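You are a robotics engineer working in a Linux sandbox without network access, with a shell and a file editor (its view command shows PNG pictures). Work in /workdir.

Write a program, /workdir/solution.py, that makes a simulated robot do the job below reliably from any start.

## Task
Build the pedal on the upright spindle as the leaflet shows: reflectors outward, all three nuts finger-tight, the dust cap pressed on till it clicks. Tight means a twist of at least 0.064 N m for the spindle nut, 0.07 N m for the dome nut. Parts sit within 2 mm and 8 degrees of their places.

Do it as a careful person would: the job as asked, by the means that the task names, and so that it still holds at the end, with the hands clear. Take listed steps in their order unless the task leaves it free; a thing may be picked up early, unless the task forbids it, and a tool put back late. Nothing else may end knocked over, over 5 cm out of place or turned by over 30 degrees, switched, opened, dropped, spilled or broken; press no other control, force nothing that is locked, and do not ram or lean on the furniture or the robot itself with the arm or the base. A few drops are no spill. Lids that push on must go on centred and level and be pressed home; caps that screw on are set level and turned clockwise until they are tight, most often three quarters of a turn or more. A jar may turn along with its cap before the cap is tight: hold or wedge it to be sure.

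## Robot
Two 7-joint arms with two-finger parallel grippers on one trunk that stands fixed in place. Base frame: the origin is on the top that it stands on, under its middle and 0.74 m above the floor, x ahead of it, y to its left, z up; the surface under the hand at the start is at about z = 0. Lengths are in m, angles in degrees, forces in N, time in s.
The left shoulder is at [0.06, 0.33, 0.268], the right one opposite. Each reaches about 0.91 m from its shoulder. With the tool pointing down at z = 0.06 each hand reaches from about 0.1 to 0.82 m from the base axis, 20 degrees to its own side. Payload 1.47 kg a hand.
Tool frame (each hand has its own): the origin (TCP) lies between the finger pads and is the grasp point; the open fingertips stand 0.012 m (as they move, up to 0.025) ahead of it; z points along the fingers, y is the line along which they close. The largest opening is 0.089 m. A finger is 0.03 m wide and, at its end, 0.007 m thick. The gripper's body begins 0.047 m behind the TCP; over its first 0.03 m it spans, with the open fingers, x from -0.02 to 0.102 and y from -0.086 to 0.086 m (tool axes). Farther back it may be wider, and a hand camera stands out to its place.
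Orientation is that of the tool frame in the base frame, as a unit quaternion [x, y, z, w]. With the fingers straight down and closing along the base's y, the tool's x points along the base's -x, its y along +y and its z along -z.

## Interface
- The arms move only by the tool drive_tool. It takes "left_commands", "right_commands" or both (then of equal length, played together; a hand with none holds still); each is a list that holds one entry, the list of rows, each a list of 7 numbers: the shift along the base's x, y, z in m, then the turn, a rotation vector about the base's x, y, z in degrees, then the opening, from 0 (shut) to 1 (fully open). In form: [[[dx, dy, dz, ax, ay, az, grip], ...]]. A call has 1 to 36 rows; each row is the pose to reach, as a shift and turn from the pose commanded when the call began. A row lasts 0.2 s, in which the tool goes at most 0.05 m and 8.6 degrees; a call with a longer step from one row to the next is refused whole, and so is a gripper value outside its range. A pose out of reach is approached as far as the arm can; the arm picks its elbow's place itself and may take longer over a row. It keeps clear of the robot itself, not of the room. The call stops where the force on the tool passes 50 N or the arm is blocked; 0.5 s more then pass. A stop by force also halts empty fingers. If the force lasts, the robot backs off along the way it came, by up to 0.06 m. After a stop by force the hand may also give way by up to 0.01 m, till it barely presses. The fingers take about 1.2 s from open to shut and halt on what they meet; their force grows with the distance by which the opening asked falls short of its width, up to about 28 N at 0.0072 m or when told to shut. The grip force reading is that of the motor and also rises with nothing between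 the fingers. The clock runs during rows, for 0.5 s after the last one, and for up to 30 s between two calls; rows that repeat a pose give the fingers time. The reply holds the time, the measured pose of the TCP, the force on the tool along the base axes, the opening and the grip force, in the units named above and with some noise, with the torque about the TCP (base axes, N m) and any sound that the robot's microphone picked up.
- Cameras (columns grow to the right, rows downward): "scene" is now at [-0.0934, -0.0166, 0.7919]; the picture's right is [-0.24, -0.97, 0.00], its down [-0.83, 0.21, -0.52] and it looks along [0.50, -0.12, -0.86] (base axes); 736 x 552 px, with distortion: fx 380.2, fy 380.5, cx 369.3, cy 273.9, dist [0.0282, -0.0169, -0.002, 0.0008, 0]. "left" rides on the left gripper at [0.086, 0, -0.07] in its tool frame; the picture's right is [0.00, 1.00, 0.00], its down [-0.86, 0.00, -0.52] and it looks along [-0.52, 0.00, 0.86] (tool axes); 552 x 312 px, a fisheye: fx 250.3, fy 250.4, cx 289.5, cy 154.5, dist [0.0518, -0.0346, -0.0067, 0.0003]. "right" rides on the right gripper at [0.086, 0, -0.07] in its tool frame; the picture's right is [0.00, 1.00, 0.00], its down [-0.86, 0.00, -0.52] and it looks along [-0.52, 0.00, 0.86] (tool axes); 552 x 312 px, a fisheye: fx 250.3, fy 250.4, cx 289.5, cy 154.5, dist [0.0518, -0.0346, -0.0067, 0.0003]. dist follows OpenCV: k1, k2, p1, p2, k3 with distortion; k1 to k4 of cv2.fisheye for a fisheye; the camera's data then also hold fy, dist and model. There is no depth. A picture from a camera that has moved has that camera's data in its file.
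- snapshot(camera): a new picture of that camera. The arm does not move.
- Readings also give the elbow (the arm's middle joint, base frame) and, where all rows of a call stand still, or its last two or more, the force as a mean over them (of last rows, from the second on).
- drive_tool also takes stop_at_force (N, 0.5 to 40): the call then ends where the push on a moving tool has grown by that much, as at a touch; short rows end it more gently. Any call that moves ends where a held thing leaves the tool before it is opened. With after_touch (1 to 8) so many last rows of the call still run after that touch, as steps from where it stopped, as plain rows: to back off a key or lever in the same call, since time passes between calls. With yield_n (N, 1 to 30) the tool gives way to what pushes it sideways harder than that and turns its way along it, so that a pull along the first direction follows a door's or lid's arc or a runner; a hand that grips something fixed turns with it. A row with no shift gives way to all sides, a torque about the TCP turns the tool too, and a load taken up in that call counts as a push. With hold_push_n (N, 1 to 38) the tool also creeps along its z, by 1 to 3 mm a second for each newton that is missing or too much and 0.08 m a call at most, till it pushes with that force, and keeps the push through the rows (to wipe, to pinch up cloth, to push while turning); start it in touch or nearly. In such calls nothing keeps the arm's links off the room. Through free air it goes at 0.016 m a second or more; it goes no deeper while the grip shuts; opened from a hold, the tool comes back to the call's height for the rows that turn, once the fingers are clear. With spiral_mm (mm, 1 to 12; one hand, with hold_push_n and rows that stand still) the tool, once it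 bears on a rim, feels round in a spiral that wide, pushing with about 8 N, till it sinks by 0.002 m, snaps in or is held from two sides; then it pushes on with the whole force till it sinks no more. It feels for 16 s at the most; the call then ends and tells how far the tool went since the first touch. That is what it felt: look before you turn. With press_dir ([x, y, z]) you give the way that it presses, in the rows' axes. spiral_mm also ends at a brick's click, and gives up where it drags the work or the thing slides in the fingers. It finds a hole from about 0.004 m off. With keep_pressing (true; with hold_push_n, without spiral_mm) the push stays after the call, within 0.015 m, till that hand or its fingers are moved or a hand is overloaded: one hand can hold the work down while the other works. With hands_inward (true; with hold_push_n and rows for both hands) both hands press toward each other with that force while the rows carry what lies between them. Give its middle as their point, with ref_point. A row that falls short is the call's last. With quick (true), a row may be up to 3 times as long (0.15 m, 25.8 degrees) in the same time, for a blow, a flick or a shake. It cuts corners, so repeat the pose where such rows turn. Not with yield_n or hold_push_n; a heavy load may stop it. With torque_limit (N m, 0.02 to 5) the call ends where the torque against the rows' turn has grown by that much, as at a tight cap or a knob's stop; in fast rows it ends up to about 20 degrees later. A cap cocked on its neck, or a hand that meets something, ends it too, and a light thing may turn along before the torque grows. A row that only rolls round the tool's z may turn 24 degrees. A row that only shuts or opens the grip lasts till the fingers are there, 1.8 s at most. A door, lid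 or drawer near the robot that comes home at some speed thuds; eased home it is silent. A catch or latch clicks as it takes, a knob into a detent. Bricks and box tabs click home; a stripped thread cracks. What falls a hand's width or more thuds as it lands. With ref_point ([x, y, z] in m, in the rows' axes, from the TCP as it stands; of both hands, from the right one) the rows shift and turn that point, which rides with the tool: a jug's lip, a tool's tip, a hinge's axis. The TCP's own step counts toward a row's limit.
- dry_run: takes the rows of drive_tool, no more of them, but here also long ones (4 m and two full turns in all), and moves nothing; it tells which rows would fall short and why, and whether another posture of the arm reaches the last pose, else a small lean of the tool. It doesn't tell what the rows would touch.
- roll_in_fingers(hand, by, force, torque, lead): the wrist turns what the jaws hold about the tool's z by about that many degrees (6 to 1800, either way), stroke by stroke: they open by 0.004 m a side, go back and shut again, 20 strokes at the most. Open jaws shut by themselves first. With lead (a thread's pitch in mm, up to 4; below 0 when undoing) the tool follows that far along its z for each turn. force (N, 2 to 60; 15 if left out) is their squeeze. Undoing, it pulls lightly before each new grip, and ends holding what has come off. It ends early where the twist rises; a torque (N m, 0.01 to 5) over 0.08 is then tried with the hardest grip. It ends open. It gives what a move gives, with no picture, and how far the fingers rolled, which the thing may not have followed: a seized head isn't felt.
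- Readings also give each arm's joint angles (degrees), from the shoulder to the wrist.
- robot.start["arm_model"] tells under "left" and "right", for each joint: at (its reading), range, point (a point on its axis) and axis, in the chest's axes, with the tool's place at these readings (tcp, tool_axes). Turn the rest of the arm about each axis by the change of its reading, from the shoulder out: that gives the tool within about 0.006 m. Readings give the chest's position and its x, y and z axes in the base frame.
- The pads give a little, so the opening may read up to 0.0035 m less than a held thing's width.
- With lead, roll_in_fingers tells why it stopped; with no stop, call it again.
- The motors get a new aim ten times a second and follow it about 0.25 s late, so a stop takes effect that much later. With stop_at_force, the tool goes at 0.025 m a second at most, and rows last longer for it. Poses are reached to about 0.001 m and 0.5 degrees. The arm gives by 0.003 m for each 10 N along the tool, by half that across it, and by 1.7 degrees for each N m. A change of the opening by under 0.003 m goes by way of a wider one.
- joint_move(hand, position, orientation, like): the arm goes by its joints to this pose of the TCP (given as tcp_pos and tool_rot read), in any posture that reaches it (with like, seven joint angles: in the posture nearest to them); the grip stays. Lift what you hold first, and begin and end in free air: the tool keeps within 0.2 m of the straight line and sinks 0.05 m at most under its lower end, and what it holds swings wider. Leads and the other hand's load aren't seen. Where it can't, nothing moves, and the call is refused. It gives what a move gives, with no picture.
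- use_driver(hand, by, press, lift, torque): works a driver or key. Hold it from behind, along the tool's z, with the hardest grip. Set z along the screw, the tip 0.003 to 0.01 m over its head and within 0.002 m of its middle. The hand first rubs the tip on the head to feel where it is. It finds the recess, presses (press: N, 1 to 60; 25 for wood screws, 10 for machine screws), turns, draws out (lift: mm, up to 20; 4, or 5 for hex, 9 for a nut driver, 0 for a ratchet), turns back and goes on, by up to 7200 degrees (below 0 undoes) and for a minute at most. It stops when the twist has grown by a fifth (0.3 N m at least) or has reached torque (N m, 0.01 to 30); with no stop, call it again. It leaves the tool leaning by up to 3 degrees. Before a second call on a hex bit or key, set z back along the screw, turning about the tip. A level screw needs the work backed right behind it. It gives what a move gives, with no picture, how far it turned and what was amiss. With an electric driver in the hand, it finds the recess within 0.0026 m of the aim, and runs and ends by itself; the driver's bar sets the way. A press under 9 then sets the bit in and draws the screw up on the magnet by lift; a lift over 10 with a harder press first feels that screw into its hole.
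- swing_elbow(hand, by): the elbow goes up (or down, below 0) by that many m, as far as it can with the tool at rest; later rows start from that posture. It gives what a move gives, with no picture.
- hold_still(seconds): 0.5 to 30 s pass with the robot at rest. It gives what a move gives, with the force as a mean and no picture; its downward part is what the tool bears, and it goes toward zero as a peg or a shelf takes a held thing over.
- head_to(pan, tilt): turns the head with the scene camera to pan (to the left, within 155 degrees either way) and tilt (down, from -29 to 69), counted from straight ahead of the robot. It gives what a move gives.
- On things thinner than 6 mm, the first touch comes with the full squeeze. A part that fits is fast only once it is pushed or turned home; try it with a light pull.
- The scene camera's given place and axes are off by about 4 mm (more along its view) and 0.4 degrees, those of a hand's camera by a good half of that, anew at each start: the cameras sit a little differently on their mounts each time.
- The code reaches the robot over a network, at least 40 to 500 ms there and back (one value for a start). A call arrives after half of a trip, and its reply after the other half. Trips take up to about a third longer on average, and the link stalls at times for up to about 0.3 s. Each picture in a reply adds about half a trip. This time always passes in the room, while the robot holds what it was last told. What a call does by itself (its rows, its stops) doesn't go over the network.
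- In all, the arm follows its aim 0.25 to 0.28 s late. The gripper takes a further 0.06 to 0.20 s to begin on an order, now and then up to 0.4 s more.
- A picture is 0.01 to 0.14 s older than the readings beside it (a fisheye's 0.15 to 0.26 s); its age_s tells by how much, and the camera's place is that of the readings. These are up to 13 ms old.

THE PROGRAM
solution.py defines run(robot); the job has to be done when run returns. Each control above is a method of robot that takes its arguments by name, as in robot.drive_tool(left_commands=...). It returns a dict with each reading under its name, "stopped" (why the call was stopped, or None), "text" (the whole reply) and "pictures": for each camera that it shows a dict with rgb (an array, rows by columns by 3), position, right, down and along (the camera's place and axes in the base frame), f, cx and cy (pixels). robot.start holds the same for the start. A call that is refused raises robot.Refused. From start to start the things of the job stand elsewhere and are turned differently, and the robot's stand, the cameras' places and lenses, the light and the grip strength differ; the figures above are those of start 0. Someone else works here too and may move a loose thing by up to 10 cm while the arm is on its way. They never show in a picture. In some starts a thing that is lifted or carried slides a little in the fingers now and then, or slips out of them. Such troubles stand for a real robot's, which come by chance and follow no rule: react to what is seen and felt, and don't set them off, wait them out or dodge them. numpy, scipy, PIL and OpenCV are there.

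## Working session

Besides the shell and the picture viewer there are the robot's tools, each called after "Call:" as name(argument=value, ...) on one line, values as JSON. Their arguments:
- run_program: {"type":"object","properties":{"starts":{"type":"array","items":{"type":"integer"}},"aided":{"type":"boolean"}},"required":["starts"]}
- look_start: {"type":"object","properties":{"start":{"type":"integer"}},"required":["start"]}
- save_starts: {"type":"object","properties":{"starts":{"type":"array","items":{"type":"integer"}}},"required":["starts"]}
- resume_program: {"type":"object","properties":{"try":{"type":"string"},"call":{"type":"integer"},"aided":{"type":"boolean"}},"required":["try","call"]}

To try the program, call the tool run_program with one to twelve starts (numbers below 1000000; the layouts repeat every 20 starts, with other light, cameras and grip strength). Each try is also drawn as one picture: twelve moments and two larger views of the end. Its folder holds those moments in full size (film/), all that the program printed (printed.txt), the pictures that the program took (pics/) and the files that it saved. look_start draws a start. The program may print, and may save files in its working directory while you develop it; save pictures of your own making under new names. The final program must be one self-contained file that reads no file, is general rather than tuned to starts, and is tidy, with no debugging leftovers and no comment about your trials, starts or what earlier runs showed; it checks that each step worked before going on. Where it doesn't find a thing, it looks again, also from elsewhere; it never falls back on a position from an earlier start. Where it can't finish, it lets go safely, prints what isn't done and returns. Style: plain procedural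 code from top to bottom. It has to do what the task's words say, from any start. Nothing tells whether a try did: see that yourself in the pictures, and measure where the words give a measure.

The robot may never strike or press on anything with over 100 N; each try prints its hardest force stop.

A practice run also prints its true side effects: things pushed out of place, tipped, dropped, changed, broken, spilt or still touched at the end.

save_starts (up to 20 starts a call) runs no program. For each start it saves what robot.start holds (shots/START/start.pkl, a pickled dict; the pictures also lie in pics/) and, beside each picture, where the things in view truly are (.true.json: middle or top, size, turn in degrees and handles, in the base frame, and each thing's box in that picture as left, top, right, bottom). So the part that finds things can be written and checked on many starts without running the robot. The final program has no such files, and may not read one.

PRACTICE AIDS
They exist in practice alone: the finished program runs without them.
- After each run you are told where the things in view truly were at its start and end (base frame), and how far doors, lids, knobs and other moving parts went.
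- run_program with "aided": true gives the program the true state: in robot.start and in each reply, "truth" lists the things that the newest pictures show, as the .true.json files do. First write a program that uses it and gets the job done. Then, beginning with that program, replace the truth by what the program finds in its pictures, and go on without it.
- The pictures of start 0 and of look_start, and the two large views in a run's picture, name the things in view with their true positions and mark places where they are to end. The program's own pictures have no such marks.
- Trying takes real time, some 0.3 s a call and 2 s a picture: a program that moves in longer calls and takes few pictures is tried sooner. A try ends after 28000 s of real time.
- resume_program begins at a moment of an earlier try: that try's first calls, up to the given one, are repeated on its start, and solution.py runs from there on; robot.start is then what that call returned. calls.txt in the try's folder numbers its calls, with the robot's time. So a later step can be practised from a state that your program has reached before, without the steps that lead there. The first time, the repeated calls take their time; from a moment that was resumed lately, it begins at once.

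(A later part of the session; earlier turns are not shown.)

```bash
cd /workdir; cat dev/log.py dev/lib.py dev/show.sh dev/mk.sh; cat dev/mock.py | head -80; ls runs | tail -20; ls runs/020_start1 | head -20
```

```text
# ======================================================== DEV LOGGING
import pickle, time, copy, traceback, os
np.set_printoptions(linewidth=220, suppress=True, precision=1)
D = SimpleNamespace(stack=[], n=0, truth=[], t0=time.time())
TN={'end plate':'pedal end plate','barrel':'pedal barrel','tread':'rubber tread','reflector':'amber reflector','washer':'brass washer'}
def P(*a): print('%6.1f'%arm.reading['time_s'], ' '*len(D.stack), *a, flush=True)
def tru(name, near):
    c=[t for t in D.truth if t['name']==TN.get(name,name)]
    if not c: return 'no truth'
    t=min(c,key=lambda t:np.linalg.norm(np.array(t['centre'])*1000-near))
    return 'true-bel %s yaw %s tilt %s'%(np.round(np.array(t['centre'])*1000-near,1),t['yaw'],t['tilt'])
def mid(shape,pose): return apply(pose,(shape.corners.min(0)+shape.corners.max(0))/2)
def heldinfo():
    h=arm.held
    if not h: return ''
    p=measured()@h.in_hand
    return 'foot %s %s'%(p[:3,3],tru(h.kind.name,mid(h.kind.shape,p)))
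class Spy:
    def __init__(s,r): s.r=r; s.start=r.start; s.Refused=r.Refused
    def __getattr__(s,n):
        def f(**k):
            r=getattr(s.r,n)(**k)
            if r.get('truth'): D.truth=r['truth']
            if n=='snapshot': D.pic=r['pictures']['right']
            elif n=='dry_run':
                if 'right hand would fall short' in r: P('   dry:',r['right hand would fall short'][:130])
            else:
                extra={a:b for a,b in r.items() if not a.startswith(('left','right','chest','head','text','time','truth','pict','stopped','arm_model'))}
                opts={a:b for a,b in k.items() if not a.endswith('commands') and a!='hand'}
                if r['stopped'] or extra or 'hold_push_n' in k or n!='drive_tool' or getattr(D,'verbose',0):
                    old=arm.reading; arm.reading=r
                    P('  >',n if n!='drive_tool' else '',opts,(r['stopped'] or '').replace('(right hand): the force on the tool changed','force').replace('stopped in ','')[:(13 if 'force on the tool changed' in (r['stopped'] or '') else 90)],extra or '','z %.1f'%measured()[2,3],'F',r['right_ft_force'],'T',r['right_wrist_torque'],'gap %.1f'%gap(),heldinfo())
                    arm.reading=old
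            return r
        return f
def plain(p): return dict(kind=p.kind.name,rest=[r is getattr(p,'rest',p.kind.rests[0]) for r in p.kind.rests].index(True),**{k:getattr(p,k) for k in('pose','seat','in_hand','gap') if hasattr(p,k)},point=p.grip.point if hasattr(p,'grip') else None)
def wrapf(name,after=None,show=True):
    f=globals()[name]
    def g(*a,**k):
        if show: P(name,*[x for x in a if isinstance(x,(str,int,float))])
        D.stack.append(name)
        try: r=f(*a,**k)
        except Trouble as e: P('TROUBLE',e) if not getattr(e,'said',0) else 0; e.said=1; raise
        finally: D.stack.pop()
        if after: after(r,*a,**k)
        return r
    globals()[name]=g
def after_look(v):
    os.makedirs('v',exist_ok=True)
    pickle.dump(dict(pic=D.pic,tool=v.tool,gap=v.opening,stack=list(D.stack),mount=camera.mount,offset=camera.offset,level=0.0,table=camera.table_colour,truth=D.truth,time=arm.reading['time_s'],
        held=plain(arm.held) if arm.held else None,parts=[plain(p) for p in room.parts],built=[plain(p) for p in room.built],stand=room.stand,pedal=room.pedal,leaflets=room.leaflets),open('view%03d.pkl'%D.n,'wb'))
    D.n+=1
wrapf('look',after_look,False)
def after_survey(r):
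    P('mount',camera.mount[:3,3],'offset',camera.offset,'stand',room.stand[:3,3],'leaflets',len(room.leaflets),'real %d cpu %d'%(time.time()-D.t0,time.process_time()))
    P('; '.join('%s %d %d %.2f%s'%(p.kind.name,*middle_of(p)[:2],p.match,' L' if p.rest is not p.kind.rests[0] else '') for p in room.parts))
    pickle.dump((room.boards,room.clutter),open('maps.pkl','wb'))
wrapf('survey',after_survey)
wrapf('take_stock',after_survey,False)
wrapf('look_closely',lambda r,p:P(' close',p.kind.name,'views',D.n-3,'NOT THERE' if not r else '',middle_of(p),'yaw %.0f'%bearing(p.pose[:3,0]),'L' if p.rest is not p.kind.rests[0] else '','match %.2f'%p.match,tru(p.kind.name,middle_of(p))),False)
wrapf('best_grip',lambda g,*a:P(' grip',None if g is None else 'yaw %.0f lean %.0f point %s roll %.0f clear %s'%(hand_yaw(g.pose),hand_lean(g.pose),g.point,wrist_roll_at(g.pose),clearances(obstacles(a[0]),apply(g.pose,load_points(g.width+FINGER_ROOM))))),False)
wrapf('pick',lambda r,*a:P(' picked gap %.1f'%gap(),'lean',turn_between(a[0].rest.pose,turn(z=-bearing((a[0].pose@inverse(a[0].rest.pose))[:3,0]))@a[0].pose)[:2],heldinfo()),False)
wrapf('see_pedal',lambda r,v:0 and P(' pedal view',D.n-1,'yaw %.1f'%bearing(room.pedal[:3,0]),'top off',apply(room.pedal,[0,0,119])[:2]-room.stand[:2,3],tru('barrel',apply(room.pedal,[0,0,77.7]))),False)
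wrapf('see_seat',lambda r,sort,seat,*a:P(' seat view',D.n-2,sort.name,'pedal %.1f'%bearing(room.pedal[:3,0]),apply(room.pedal,[0,0,119])[:2]-room.stand[:2,3],'match %.2f raised %.1f off'%r[:2],(inverse(room.pedal@seat)@r[2])[:3,3],'yaw %.1f'%bearing((inverse(room.pedal@seat)@r[2])[:3,0]),tru(sort.name,mid(sort.shape,r[2]))),False)
_sh=see_held
def see_held(v):
    old=arm.held.in_hand; m=_sh(v); new=arm.held.in_hand
    P('  held view',D.n-1,'%.2f'%m,'d',new[:3,3]-old[:3,3],'rot',turn_between(old,new),heldinfo()); return m
wrapf('find_way_in',lambda r,p,*a,**k:P(' in',r,foot_of_held()-p,heldinfo()),False)
wrapf('slide_down',lambda r,*a,**k:P(' slid',heldinfo()),False)
for n in ('search','put_down','push_down','take_stock','square_pedal','square_tread'):
    if n in globals(): wrapf(n)
for n in [n for n in globals() if n.startswith('fit_')]: wrapf(n)
STEPS=[(a,c,globals()[f.__name__]) for a,c,f in STEPS]
def note_stroke(k,stop,axis):
    if k%4==0 or stop:
        T=arm.reading['right_wrist_torque'];F=arm.reading['right_ft_force']; g=gap()
        look()
        P('  stroke',k,'axis',axis,'F',F,'T',T,'gap %.1f'%g,tru('dome nut',axis),'| barrel',tru('barrel',apply(room.pedal,[0,0,77.7])))
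_run=run
def run(robot):
    try: _run(Spy(robot))
    except Exception: print(traceback.format_exc()[-700:])
    P('END real %d cpu %d'%(time.time()-D.t0,time.process_time()))
import glob,pickle,sys,os,time
from PIL import Image
from scipy.optimize import least_squares
exec(''.join(open(f).read() for f in sorted(glob.glob('/workdir/src/*.py'))))
def save(name,im,sc=1):
    im=np.clip(im,0,255).astype('uint8')
    if sc!=1: im=cv2.resize(im,None,fx=sc,fy=sc,interpolation=cv2.INTER_CUBIC if sc>1 else cv2.INTER_AREA)
    Image.fromarray(im).save('/workdir/pics/'+name+'.png')
def tile(ims,cols):
    ims=[np.repeat(i[...,None],3,2) if i.ndim==2 else i for i in ims]
    h=max(i.shape[0] for i in ims);w=max(i.shape[1] for i in ims)
    ims=[np.pad(i,((0,h-i.shape[0]+2),(0,w-i.shape[1]+2),(0,0))) for i in ims]
    while len(ims)%cols: ims.append(ims[0]*0)
    return np.vstack([np.hstack(ims[i:i+cols]) for i in range(0,len(ims),cols)])
import json
def dataset(s,n=None):
    d=pickle.load(open(glob.glob(f'/workdir/runs/01[56]_start{s}/survey.pkl')[0],'rb'))
    camera.table_colour=None; camera.mount=np.eye(4); camera.offset=np.zeros(3)
    if 'arm' in globals(): arm.base=np.array([60.,-330,0])
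    V=[make_view(*o) for o in d['pics'][:n]]
    learn_table_colour(V[:15])
    for v in V[15:]: develop(v)
    T={}
    for c in('scene','left','right'):
        for t in json.load(open(f'/workdir/shots/{s}/pics/000_{c}.true.json'))['things']: T[(t['name'],tuple(np.round(t['centre'],2)))]=t
    for t in d['truth']: T[(t['name'],tuple(np.round(t['centre'],2)))]=t
    return V,list(T.values())
def overlay(v,things,centre,w=60,px=300,blockers=()):
    """upright crop round centre (w mm wide) with the shapes' edges"""
    c=eye(v); d=np.array(centre,float)-c; D=np.linalg.norm(d); d/=D
    r=np.cross(d,[0,0,1]); r/=np.linalg.norm(r); u=np.cross(r,d)
    s=np.linspace(-w/2,w/2,px)
    im=sample(v.rgb,project(v,np.array(centre)+s[None,:,None]*r-s[:,None,None]*u),cv2.INTER_CUBIC)
    im=np.ascontiguousarray(((im.clip(0,255)/255.)**0.7*255).astype('uint8'))
    for shape,pose in things:
        n,_,_,o=seen_edges(v,shape,pose,blockers)
        q=apply(pose,shape.edges[n,0])-c; q=q*(D/(q@d))[:,None]
        for a,b,oo in zip((q@r/w+.5)*(px-1),(.5-q@u/w)*(px-1),o): cv2.circle(im,(int(a*16),int(b*16)),13,(255,0,0) if oo else (0,255,0),-1,cv2.LINE_AA,4)
    return im.astype(float)
def rv(P): return Rotation.from_matrix(P[:3,:3]).as_rotvec(degrees=True)
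def subshape(shape,test):
    return SimpleNamespace(edges=shape.edges[test(*shape.edges[:,0].T)],solids=shape.solids)
def dims(V,shape,P,test,c=(0,0,0),iso=False,usez=True,reaches=(2.5,2,1.5,1.2),blockers=()):
    sub=subshape(shape,test); out=[0]
    ext=np.ptp(sub.edges[:,0],axis=0)
    def placed(a,b,z):
        if iso: b=a*ext[1]/ext[0]
        out[0]=(ext[0]+a,ext[1]+b,z*usez)
        return P@shift(*c)@shift(z=z*usez)@np.diag([1+a/ext[0],1+b/ext[1],1,1])@shift(*-np.array(c))
    fit(V,sub,placed,[9,9,9],reaches,blockers); return out[0]
def mkpart(d):
    k=KINDS[d['kind']]; return SimpleNamespace(**{**d,'kind':k,'rest':k.rests[d['rest']]})
def loadview(run,n):
    d=pickle.load(open(glob.glob(f'/workdir/runs/{run}/view{n:03d}.pkl')[0],'rb'))
    camera.mount,camera.table_colour,arm.level=d['mount'],d['table'],d['level']; camera.offset=d.get('offset',np.zeros(3))+UP*d['level']; arm.base=np.array([60.,-330,0])
    room.stand,room.pedal,room.leaflets=d['stand'],d['pedal'],d['leaflets']
    room.parts=[mkpart(p) for p in d['parts']]; room.built=[mkpart(p) for p in d['built']]; arm.held=mkpart(d['held']) if d['held'] else None
    v=make_view(d['pic'],d['tool'],d['gap']); v.d=d
    return v
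np.set_printoptions(linewidth=220,suppress=True,precision=2)
#!/bin/bash
# show.sh run_start from to
awk -v a=${2:-0} -v b=${3:-99999} '($1+0>=a && $1+0<=b) || $1+0==0' /workdir/runs/$1/printed.txt | sed -e 's/  */ /g' -e 's/\[ /[/g' -e "s/{'stop_at_force': \([0-9.]*\)}/f\1/" -e 's/true-bel/tb/' -e 's/ force b* *z/ z/' | cut -c1-${4:-190}
#!/bin/bash
# mk.sh [extra files...]  -> solution.py
cd /workdir; cat src/*.py "$@" > solution.py; python3 -c "import solution" && wc -l solution.py; rm -rf __pycache__
# control-flow smoke test: kinematic robot, vision stubbed
import sys,os,glob,pickle
os.makedirs('/tmp/mock',exist_ok=True); os.chdir('/tmp/mock')
exec(open('/workdir/solution.py').read().replace('def run(robot):','def run(robot):',1))
d=pickle.load(open('/workdir/runs/018_start0/view021.pkl','rb')); S0=pickle.load(open('/workdir/shots/0/start.pkl','rb'))
def mk(x): k=KINDS[x['kind']]; return SimpleNamespace(kind=k,rest=k.rests[0],pose=x['pose'] if not x['rest'] else shift(*x['pose'][:2,3]),match=1)
class R:
    Refused=RuntimeError
    def __init__(s):
        s.start=S0; s.T=shift(*np.array(S0['right_tcp_pos'])*1000)@turn(y=180); s.o=89; s.t=0; s.n=0; s.tight=0
    def rep(s,stop=None,**k):
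        s.n+=1; s.t+=1
        return {**S0,'time_s':s.t,'stopped':stop,'right_tcp_pos':s.T[:3,3]/1000,'right_tool_rot':Rotation.from_matrix(s.T[:3,:3]).as_quat(),'right_opening':s.o/1000,'right_mean force':[0,0,0],'truth':d['truth'],**k}
    def drive_tool(s,right_commands=None,**k):
        if not right_commands: return s.rep()
        rows=np.array(right_commands[0]); assert 1<=len(rows)<=36
        prev=np.zeros(7)
        for r in rows:
            a=np.linalg.norm(turn_between(turn(*prev[3:6]),turn(*r[3:6])))
            assert np.linalg.norm(r[:3]-prev[:3])<=0.05*(3 if k.get('quick') else 1) and a<=8.6*(3 if k.get('quick') else 1),(r,prev); prev=r
        r=rows[-1]; p=s.T[:3,3]+r[:3]*1000; s.T=turn(*r[3:6])@s.T; s.T[:3,3]=p
        o=r[6]*89; s.o=o if o>0 else s.o if arm.held else max(s.o-FINGER_ROOM,0)
        if 'torque_limit' in k:
            s.tight+=1
            if s.tight%22==0: return s.rep('the torque grew',right_wrist_torque=[0,0,0.12])
        return s.rep(**({'heard':'snap'} if k.get('hold_push_n',0)>25 else {}))
    def dry_run(s,**k): assert len(k['right_commands'][0])<=36; return {}
    def hold_still(s,**k): return s.rep()
    def snapshot(s,camera):
        c=s.T@inverse(d['tool'])@shift(*np.array(d['pic']['position'])*1000); A=s.T[:3,:3]@d['tool'][:3,:3].T
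        return s.rep(pictures={'right':{**d['pic'],'position':c[:3,3]/1000,**{k:A@d['pic'][k] for k in('right','down','along')}}})
    def roll_in_fingers(s,**k): s.o=21; s.T[2,3]-=8; return s.rep('the twist at the wrist rose to the torque asked for',**{'fingers rolled':900})
def survey():
    camera.table_colour=d['table']; room.stand=room.pedal=d['stand']; room.leaflets=d['leaflets']; room.parts=[mk(x) for x in d['parts']]
    room.boards,room.clutter=pickle.load(open('/workdir/runs/018_start0/maps.pkl','rb'))
_fit=fit
def fit(views,shape,placed,spreads,*a,**k): return placed(*np.zeros(len(spreads)))
def edge_match(views,shape,pose,moves=np.zeros((1,3)),blockers=()):
    return 0.7-0.01*np.linalg.norm(moves,axis=1)
def examine(views,sort,way,spot,angle,reach=5):
    p=min([p for p in room.parts if p.kind is sort],key=lambda p:np.linalg.norm(middle_of(p)[:2]-spot))
    return SimpleNamespace(kind=sort,rest=way,pose=p.pose,match=1.0*(way is sort.rests[0]))
def develop(view): view.open_sight=np.ones(view.rgb.shape[:2],np.float32)
r=R()
if len(sys.argv)>1:
    import cProfile,pstats; cProfile.run('run(r)','/tmp/prof'); pstats.Stats('/tmp/prof').sort_stats('cumtime').print_stats(28)
else: run(r)
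print('calls',r.n)
015_start9
016_start12
016_start13
016_start14
016_start15
016_start16
016_start17
016_start18
016_start19
017_start0
017_start4
018_start0
018_start1
018_start4
018_start9
019_start0
019_start1
020_start0
020_start1
020_start4
calls.txt
film
film.png
maps.pkl
pics
printed.txt
solution.py
v
view000.pkl
view001.pkl
view002.pkl
view003.pkl
view004.pkl
view005.pkl
view006.pkl
view007.pkl
view008.pkl
view009.pkl
view010.pkl
view011.pkl
```

```bash
cd /workdir; dev/show.sh 020_start1 0 9999 200 | head -120
```

```text
 3.2 survey
 96.0 mount [1. 1.9 -0.7] offset [-0.1 0.7 0.5] stand [348.4 -79.4 0. ] leaflets 3 real 143 cpu 50
 96.0 end plate 378 -252 1.02; barrel 244 -33 1.19; tread 246 -149 1.01; tread 261 -205 1.17; dust cap 269 -267 0.97; reflector 433 -221 1.08; reflector 432 -285 1.02; small bearing 325 30 1.30; large
 96.0 fit_large_bearing
 136.7 close large bearing views 21 [327.9 97.8 25. ] yaw 1 match 1.71 tb [0.1 0.2 -0. ] yaw -92.0 tilt 0
 136.7 grip yaw -104 lean -0 point [0. 0. 19.4] roll -21 clear [6, 6]
 148.0 held view 25 0.61 d [-0.1 0.3 -0.1] rot [-0. -0.2 -0. ] foot [328.3 97.9 47.4] tb [-0.4 0.1 -0.4] yaw -92.0 tilt 0
 148.0 picked gap 21.8 lean [-0. -0.] foot [328.3 97.9 47.4] tb [-0.4 0.1 -0.4] yaw -92.0 tilt 0
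 151.6 held view 26 0.66 d [-0.1 -0.1 -0.1] rot [-0. -0.2 0. ] foot [347.9 -80.5 153.9] tb [0.1 0.5 0.1] yaw -106.0 tilt 0
 153.5 held view 27 0.65 d [-0.1 -0.2 -0.1] rot [0. -0. 0.] foot [347.9 -80.1 139.9] tb [0.2 0.1 0.1] yaw -106.0 tilt 1
 159.0 in True [0.8 -0.2 -5.7] foot [349.1 -79.5 125.3] tb [-0.2 -0.5 -0.3] yaw -106.0 tilt 0
 166.3 slid foot [348.6 -80.2 66.7] tb [0.3 0.2 -0.7] yaw -106.0 tilt 0
 175.7 seat view 28 large bearing pedal -0.0 [0. 0.] match 1.29 raised 0.2 off [-0.4 -0.2 0.2] yaw 2.8 tb [-0. -0.4 -0.2] yaw -94.0 tilt 0
 175.7 fit_barrel
 186.3 close barrel views 30 [245. -33.2 41.7] yaw 74 match 1.16 tb [-0. -0.8 0.3] yaw 74.0 tilt 0
 186.3 grip yaw -106 lean -0 point [0. 0. 7.9] roll -6 clear [6, 6]
 199.6 held view 34 0.55 d [-0.2 0.1 0.1] rot [0. -0.2 0.2] foot [244.9 -34.6 20.5] tb [0.1 -0.5 -0.3] yaw 74.0 tilt 0
 199.6 picked gap 20.8 lean [0. 0.] foot [244.9 -34.6 20.5] tb [0.1 -0.5 -0.3] yaw 74.0 tilt 0
 203.0 held view 35 0.46 d [0.2 -0.2 0.1] rot [0. 0.1 -0.3] foot [348. -80.6 153.4] tb [-0. -0.4 -0.2] yaw 90.0 tilt 0
 205.0 held view 36 0.49 d [0.3 0.2 0. ] rot [-0. 0.2 0. ] foot [347.9 -80. 139.8] tb [0.1 -0.8 -0.5] yaw 90.0 tilt 0
 210.6 in True [0.8 0.1 -4.2] foot [349.2 -79.2 126.8] tb [-0.2 -0.6 0.5] yaw 90.0 tilt 0
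 219.5 slid foot [348.4 -78.2 36.9] tb [-0.4 -0.6 0.4] yaw 90.0 tilt 0
 238.6 seat view 37 barrel pedal 89.7 [-1. -0.6] match 1.09 raised 0.1 off [0. -0. 0.1] yaw -0.0 tb [-0.4 -0.1 0.1] yaw 90.0 tilt 0
 238.6 fit_small_bearing
 249.3 close small bearing views 39 [325.6 30. 24.5] yaw -6 match 1.03 tb [-0.6 0. 0.5] yaw -92.0 tilt 0
 249.3 grip yaw -21 lean -0 point [0. 0. 21.9] roll -107 clear [6, 6]
 261.3 held view 43 0.34 d [-0.1 -0. -0.1] rot [0. -0. -0.] foot [324.5 29.5 47.8] tb [0.5 0.5 -0.3] yaw -92.0 tilt 0
 261.3 picked gap 16.4 lean [-0. -0.] foot [324.5 29.5 47.8] tb [0.5 0.5 -0.3] yaw -92.0 tilt 0
 264.5 held view 44 0.36 d [-0. 0. 0.] rot [0. 0. 0.] foot [347.2 -80.2 155. ] tb [-0.2 0.2 0.5] yaw -104.0 tilt 0
 266.4 held view 45 0.33 d [-0.1 0. -0. ] rot [-0. -0. 0.] foot [348.5 -79.3 139.9] tb [0.5 0.3 -0.4] yaw -104.0 tilt 0
 270.2 > f2 row 7 z 158.2 F [0.7, 0.0, 1.1] T [-0.03, 0.02, -0.03] gap 16.4 foot [350. -78.1 130.8] tb [-0. 0.1 0.7] yaw -104.0 tilt 0
 273.7 > f2 row 7 z 158.4 F [1.5, -0.2, 0.2] T [0.0, -0.02, -0.04] gap 16.4 foot [347.7 -78.4 131. ] tb [0.3 0.4 0.5] yaw -104.0 tilt 0
 277.5 > f2 row 8 z 157.8 F [-0.8, -0.8, 0.0] T [-0.03, -0.01, 0.02] gap 16.4 foot [348.5 -79.1 130.5] tb [-0.6 0.1 0. ] yaw -103.0 tilt 1
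 281.0 > f2 row 7 z 158.3 F [-0.7, 0.0, 0.1] T [0.0, 0.0, -0.02] gap 16.4 foot [348.8 -78.7 130.9] tb [0.2 -0.3 0.6] yaw -104.0 tilt 0
 284.4 > f2 row 7 z 158.2 F [-0.3, 0.1, 0.1] T [0.0, 0.04, -0.03] gap 16.4 foot [347.9 -78.4 130.8] tb [0.1 0.4 0.7] yaw -104.0 tilt 0
 287.5 > f2 row 5 z 158.6 F [0.1, -0.7, 0.5] T [-0.01, 0.02, 0.01] gap 16.4 foot [349. -78.5 131.2] tb [-0. -0.5 0.3] yaw -104.0 tilt 0
 291.1 > f2 row 8 z 158.4 F [0.2, 0.0, 0.9] T [0.03, 0.02, 0.01] gap 16.4 foot [348. -78.3 131.1] tb [-0.1 0.3 0.4] yaw -104.0 tilt 1
 295.2 > f2 row 9 z 157.8 F [0.3, -0.7, 0.6] T [0.02, 0.03, 0.02] gap 16.4 foot [348.6 -79.5 130.4] tb [0.4 -0.5 0.1] yaw -104.0 tilt 0
 296.7 held view 46 0.35 d [-0.1 0. -0.1] rot [-0. -0. 0.] foot [348.2 -79.1 131.6] tb [-0.2 0.1 -0.1] yaw -104.0 tilt 0
 299.6 > f2 row 7 z 158.3 F [-0.2, 0.1, 0.6] T [-0.04, 0.01, 0.0] gap 16.4 foot [349.6 -78.4 131. ] tb [-0.6 0.4 0.5] yaw -104.0 tilt 0
 303.2 > f2 row 7 z 157.9 F [0.5, 0.0, 0.1] T [-0.02, -0.03, 0.01] gap 16.4 foot [347.6 -79.2 130.7] tb [0.4 0.2 -0.2] yaw -103.0 tilt 0
 307.5 > f2 row 10 z 157.6 F [-0.3, -0.5, -0.3] T [0.02, -0.01, 0.01] gap 16.4 foot [348.7 -79.5 130.3] tb [0.3 -0.5 0.2] yaw -104.0 tilt 0
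 310.5 > f2 row 4 z 158.4 F [-0.1, -0.1, -0.8] T [0.02, 0.03, 0.01] gap 16.4 foot [348.8 -77.5 131.1] tb [0.2 -0.5 0.4] yaw -104.0 tilt 1
 313.9 > f2 row 7 z 157.8 F [0.3, -0.2, 0.2] T [0.0, -0.01, 0.04] gap 16.4 foot [347.6 -79.2 130.5] tb [0.4 0.2 -0. ] yaw -104.0 tilt 0
 317.5 > f2 row 7 z 158.6 F [-0.6, -0.2, -0.4] T [0.03, 0.01, 0.01] gap 16.4 foot [349.4 -78.5 131.3] tb [-0.4 -0.5 0.2] yaw -104.0 tilt 0
 321.0 > f2 row 7 z 158.7 F [-0.2, 0.5, 1.2] T [-0.01, 0.0, -0.01] gap 16.4 foot [348.3 -78.3 131.4] tb [-0.3 0.3 0.1] yaw -104.0 tilt 1
 324.6 > f2 row 8 z 157.5 F [-0.2, 0.7, -0.4] T [-0.01, 0.02, -0.02] gap 16.4 foot [348.8 -79.7 130.2] tb [0.2 -0.3 0.3] yaw -103.0 tilt 0
 326.3 held view 47 0.32 d [0.1 0. 0.1] rot [-0. 0. -0.] foot [347.8 -79.4 132.1] tb [0.2 -0.6 0.4] yaw -103.0 tilt 0
 329.1 > f2 row 6 z 158.3 F [-0.2, -0.2, -0.7] T [-0.03, -0.01, 0.01] gap 16.4 foot [348.6 -77.9 131. ] tb [0.4 -0.1 0.5] yaw -104.0 tilt 0
 332.8 > f2 row 8 z 158.4 F [-0.1, 0.0, -0.4] T [0.0, 0.02, -0.02] gap 16.4 foot [347.7 -77.6 131.1] tb [0.3 -0.4 0.4] yaw -104.0 tilt 1
 336.5 > f2 row 8 z 158.6 F [-0.1, 0.7, 0.1] T [0.01, 0.0, -0.01] gap 16.4 foot [349.2 -78.2 131.3] tb [-0.2 0.3 0.2] yaw -104.0 tilt 0
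 340.3 > f2 row 8 z 158.3 F [-0.3, -0.6, 0.7] T [0.03, 0.0, 0.02] gap 16.4 foot [348.4 -77.4 131. ] tb [-0.4 -0.6 0.5] yaw -103.0 tilt 0
 344.1 > f2 row 8 z 157.8 F [-0.8, -0.2, -0.1] T [-0.01, -0.02, -0.01] gap 16.4 foot [348.6 -79. 130.5] tb [-0.6 0.1 0. ] yaw -104.0 tilt 0
 347.9 > f2 row 9 z 158.2 F [0.5, 0.0, 0.3] T [-0.01, -0.04, 0.01] gap 16.4 foot [349.4 -78.6 130.9] tb [0.6 0.6 0.6] yaw -104.0 tilt 0
 351.2 > f2 row 6 z 158.3 F [0.7, 0.4, -0.4] T [0.0, 0.04, -0.03] gap 16.4 foot [347.6 -77.6 131. ] tb [0.4 -0.4 0.5] yaw -103.0 tilt 0
 356.2 > f2 row 15 z 155.3 F [-0.2, -1.3, 0.4] T [-0.02, 0.03, 0.0] gap 16.4 foot [348.6 -79.3 128. ] tb [0.4 -0.6 -0.5] yaw -104.0 tilt 0
 356.2 in True [0.2 0. -3. ] foot [348.6 -79.3 128. ] tb [0.4 -0.6 -0.5] yaw -104.0 tilt 0
 359.8 slid foot [348.2 -79.1 121.5] tb [-0.2 0.1 0. ] yaw -104.0 tilt 0
 361.9 > f2 row 4 z 148.4 F [-0.2, -0.6, 0.7] T [-0.05, 0.03, 0.0] gap 16.4 foot [348.2 -79.1 121.1] tb [-0.2 0.1 0.4] yaw -104.0 tilt 0
 364.5 > f2 row 3 z 148.5 F [0.3, -0.4, -0.1] T [-0.02, -0.03, 0.02] gap 16.4 foot [347.7 -79.2 121.2] tb [0.3 0.2 0.3] yaw -104.0 tilt 0
 367.1 > f2 row 3 z 148.4 F [0.0, -1.7, -0.4] T [-0.04, 0.0, -0.02] gap 16.4 foot [348.1 -79.1 121.1] tb [-0.1 0.1 0.4] yaw -103.0 tilt 0
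 369.8 > f2 row 3 z 147.9 F [-1.1, -2.9, 0.6] T [-0.06, 0.02, 0.01] gap 16.4 foot [348.3 -79.4 120.6] tb [-0.3 0.3 -0.1] yaw -104.0 tilt 1
 372.7 > f2 row 4 z 148.4 F [-1.2, -0.6, 0.7] T [-0.04, 0.02, 0.0] gap 16.4 foot [347.9 -79.3 121.1] tb [0.1 0.3 0.4] yaw -104.0 tilt 0
 375.7 > f2 row 4 z 148.3 F [-1.0, -0.8, 0.5] T [-0.02, 0.02, 0.02] gap 16.4 foot [348.2 -79. 121. ] tb [-0.2 0. 0.5] yaw -104.0 tilt 0
 376.4 in False [0.3 0.5 2.5] foot [348.2 -79.1 122. ] tb [-0.2 0.2 0.5] yaw -104.0 tilt 0
 384.7 seat view 48 small bearing pedal 89.6 [-0.8 -0.7] match 0.78 raised -0.7 off [-0.4 -0.4 -0.7] yaw 0.1 tb [-0. 0.5 3.7] yaw -104.0 tilt 10
 384.7 fit_washer
 396.5 close washer views 50 [387.7 96. 22.9] yaw -3 match 1.36 tb [0.3 -1. 0.1] yaw -92.0 tilt 0
 396.5 dry: row 14, 15, 16, 17, 18, 19, 20, 21 (row 14: the arm would meet the robot's body; short by 0.001 m and 82.0 degrees; another postur
 396.5 dry: row 13, 14, 15, 16, 17, 18, 19 (row 13: the arm would meet the robot's body; short by 0.001 m and 92.0 degrees; another posture of
 396.5 grip None
 396.5 grip yaw 87 lean -15 point [0. 0. 21.7] roll 128 clear [6, 6]
 409.4 held view 54 0.37 d [-0.1 -0. -0. ] rot [-0. -0. 0.] foot [387.9 94.7 51.9] tb [0.1 -0.7 0.2] yaw -92.0 tilt 1
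 409.4 picked gap 15.3 lean [0. -0.] foot [387.9 94.7 51.9] tb [0.1 -0.7 0.2] yaw -92.0 tilt 1
 409.4 put_down 0.0
 413.0 held view 55 0.51 d [-0.2 -0. -0.1] rot [0. -0. -0.] foot [214. 59.5 24.9] tb [-0. -0.6 0.2] yaw -90.0 tilt 1
 417.6 > f2.5 row 10 z 28.3 F [0.1, 0.2, -0.9] T [-0.01, -0.01, 0.01] gap 15.3 foot [211.6 59.8 5. ] tb [0.4 -0.8 0.1] yaw -90.0 tilt 1
 419.8 search
 449.4 close washer views 61 [212.6 59.2 0.9] yaw 2 match 1.50 tb [0.4 -0.2 0.1] yaw -89.0 tilt 0
 449.4 grip yaw -178 lean 0 point [0. 0. 21.7] roll 31 clear [6, 6]
 459.9 > f2 row 8 z 25.2 F [0.3, 0.6, 0.6] T [0.04, 0.03, 0.05] gap 23.9 
 464.6 TROUBLE the fingers missed the washer
Trying again: the fingers missed the washer.
 474.1 close washer views 65 [213.1 58.8 0.9] yaw -0 match 1.49 tb [-0.1 -0.8 0.1] yaw -89.0 tilt 0
 474.1 grip yaw 75 lean -0 point [0. 0. 21.7] roll 131 clear [6, 6]
 482.4 > f2 row 6 z 25.2 F [-0.2, 0.2, 1.5] T [0.0, 0.02, -0.01] gap 24.1 
 486.5 TROUBLE the fingers missed the washer
Trying again: the fingers missed the washer.
 496.4 close washer views 69 [217.3 58.1 0.9] yaw 5 match 1.50 tb [-0.3 -0.1 0.1] yaw -88.0 tilt 0
 496.4 grip yaw -160 lean 0 point [0. 0. 21.7] roll 27 clear [6, 6]
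 509.3 > f2 row 7 z 25.2 F [0.9, -0.2, 0.1] T [-0.01, -0.02, -0.01] gap 23.9 
 513.1 TROUBLE the fingers missed the washer
Trying again: the fingers missed the washer.
 522.8 close washer views 73 [216.4 62.4 0.9] yaw 3 match 1.48 tb [-0.4 -0.4 0.1] yaw -88.0 tilt 0
 522.8 grip yaw 78 lean -0 point [0. 0. 21.7] roll 132 clear [6, 6]
 530.7 > f2 row 5 z 25.5 F [0.4, -0.1, 0.2] T [-0.01, 0.02, 0.02] gap 24.0 
 534.5 TROUBLE the fingers missed the washer
Trying again: the fingers missed the washer.
 544.2 close washer views 77 NOT THERE [216.5 62.5 0.9] yaw 4 match 1.48 tb [7.5 -1.5 0.1] yaw -86.0 tilt 0
 544.2 search
 554.7 dry: row 24, 25 (row 24: the arm would meet the robot's body; short by 0.0 m and 129.0 degrees; another posture of the arm reaches the 
 554.7 dry: row 24, 25, 26, 27 (row 24: the arm would meet the robot's body; short by 0.0 m and 125.0 degrees; another posture of the arm reac
 554.7 dry: row 24, 25, 26, 27, 28, 29, 30 (row 24: the arm would meet the robot's body; short by 0.0 m and 128.0 degrees; another posture of 
 554.7 dry: row 24, 25, 26, 27, 28, 29, 30, 31, 32 (row 24: the arm would meet the robot's body; short by 0.0 m and 125.0 degrees; another pos
 554.7 dry: row 24, 25, 26, 27, 28, 29, 30, 31, 32, 33, 34, 35 (row 24: the arm would meet the robot's body; short by 0.0 m and 128.0 degrees;
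 554.7 dry: row 13, 14, 15, 16, 17, 18, 19 (row 13: the arm would meet the robot's body; short by 0.0 m and 117.0 degrees; another posture of 
 554.7 dry: row 24, 25 (row 24: the arm would meet the robot's body; short by 0.001 m and 121.0 degrees; another posture of the arm reaches th
 554.7 dry: row 25, 26, 27, 28 (row 25: the arm would meet the robot's body; short by 0.0 m and 117.0 degrees; another posture of the arm reac
 554.7 dry: row 24, 25, 26, 27, 28, 29, 30 (row 24: the arm would meet the robot's body; short by 0.0 m and 122.0 degrees; another posture of 
 554.7 dry: row 25, 26, 27, 28, 29, 30, 31, 32, 33 (row 25: the arm would meet the robot's body; short by 0.0 m and 117.0 degrees; another pos
 554.7 dry: row 24, 25, 26, 27, 28, 29, 30, 31, 32, 33, 34, 35 (row 24: the arm would meet the robot's body; short by 0.0 m and 123.0 degrees;
 554.7 dry: row 24, 25 (row 24: the arm would meet the robot's body; short by 0.001 m and 136.0 degrees; another posture of the arm reaches th
 554.7 dry: row 13, 14, 15, 16, 17, 18, 19 (row 13: the arm would meet the robot's body; short by 0.001 m and 119.0 degrees; another posture o
 554.7 dry: row 24, 25, 26, 27 (row 24: the arm would meet the robot's body; short by 0.001 m and 131.0 degrees; another posture of the arm re
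 554.7 dry: row 24, 25, 26, 27, 28, 29, 30 (row 24: the arm would meet the robot's body; short by 0.001 m and 133.0 degrees; another posture o
 554.7 dry: row 24, 25, 26, 27, 28, 29, 30, 31, 32 (row 24: the arm would meet the robot's body; short by 0.0 m and 129.0 degrees; another pos
 566.7 close washer views 83 [223.7 61.6 0.9] yaw -1 match 1.48 tb [0.3 -0.6 0.1] yaw -86.0 tilt 0
 566.7 grip yaw -166 lean -0 point [0. 0. 21.7] roll 28 clear [6, 6]
 581.1 > f2 row 7 z 25.0 F [0.3, 0.3, -0.6] T [0.0, -0.01, 0.03] gap 23.8 
 585.1 TROUBLE the fingers missed the washer
```

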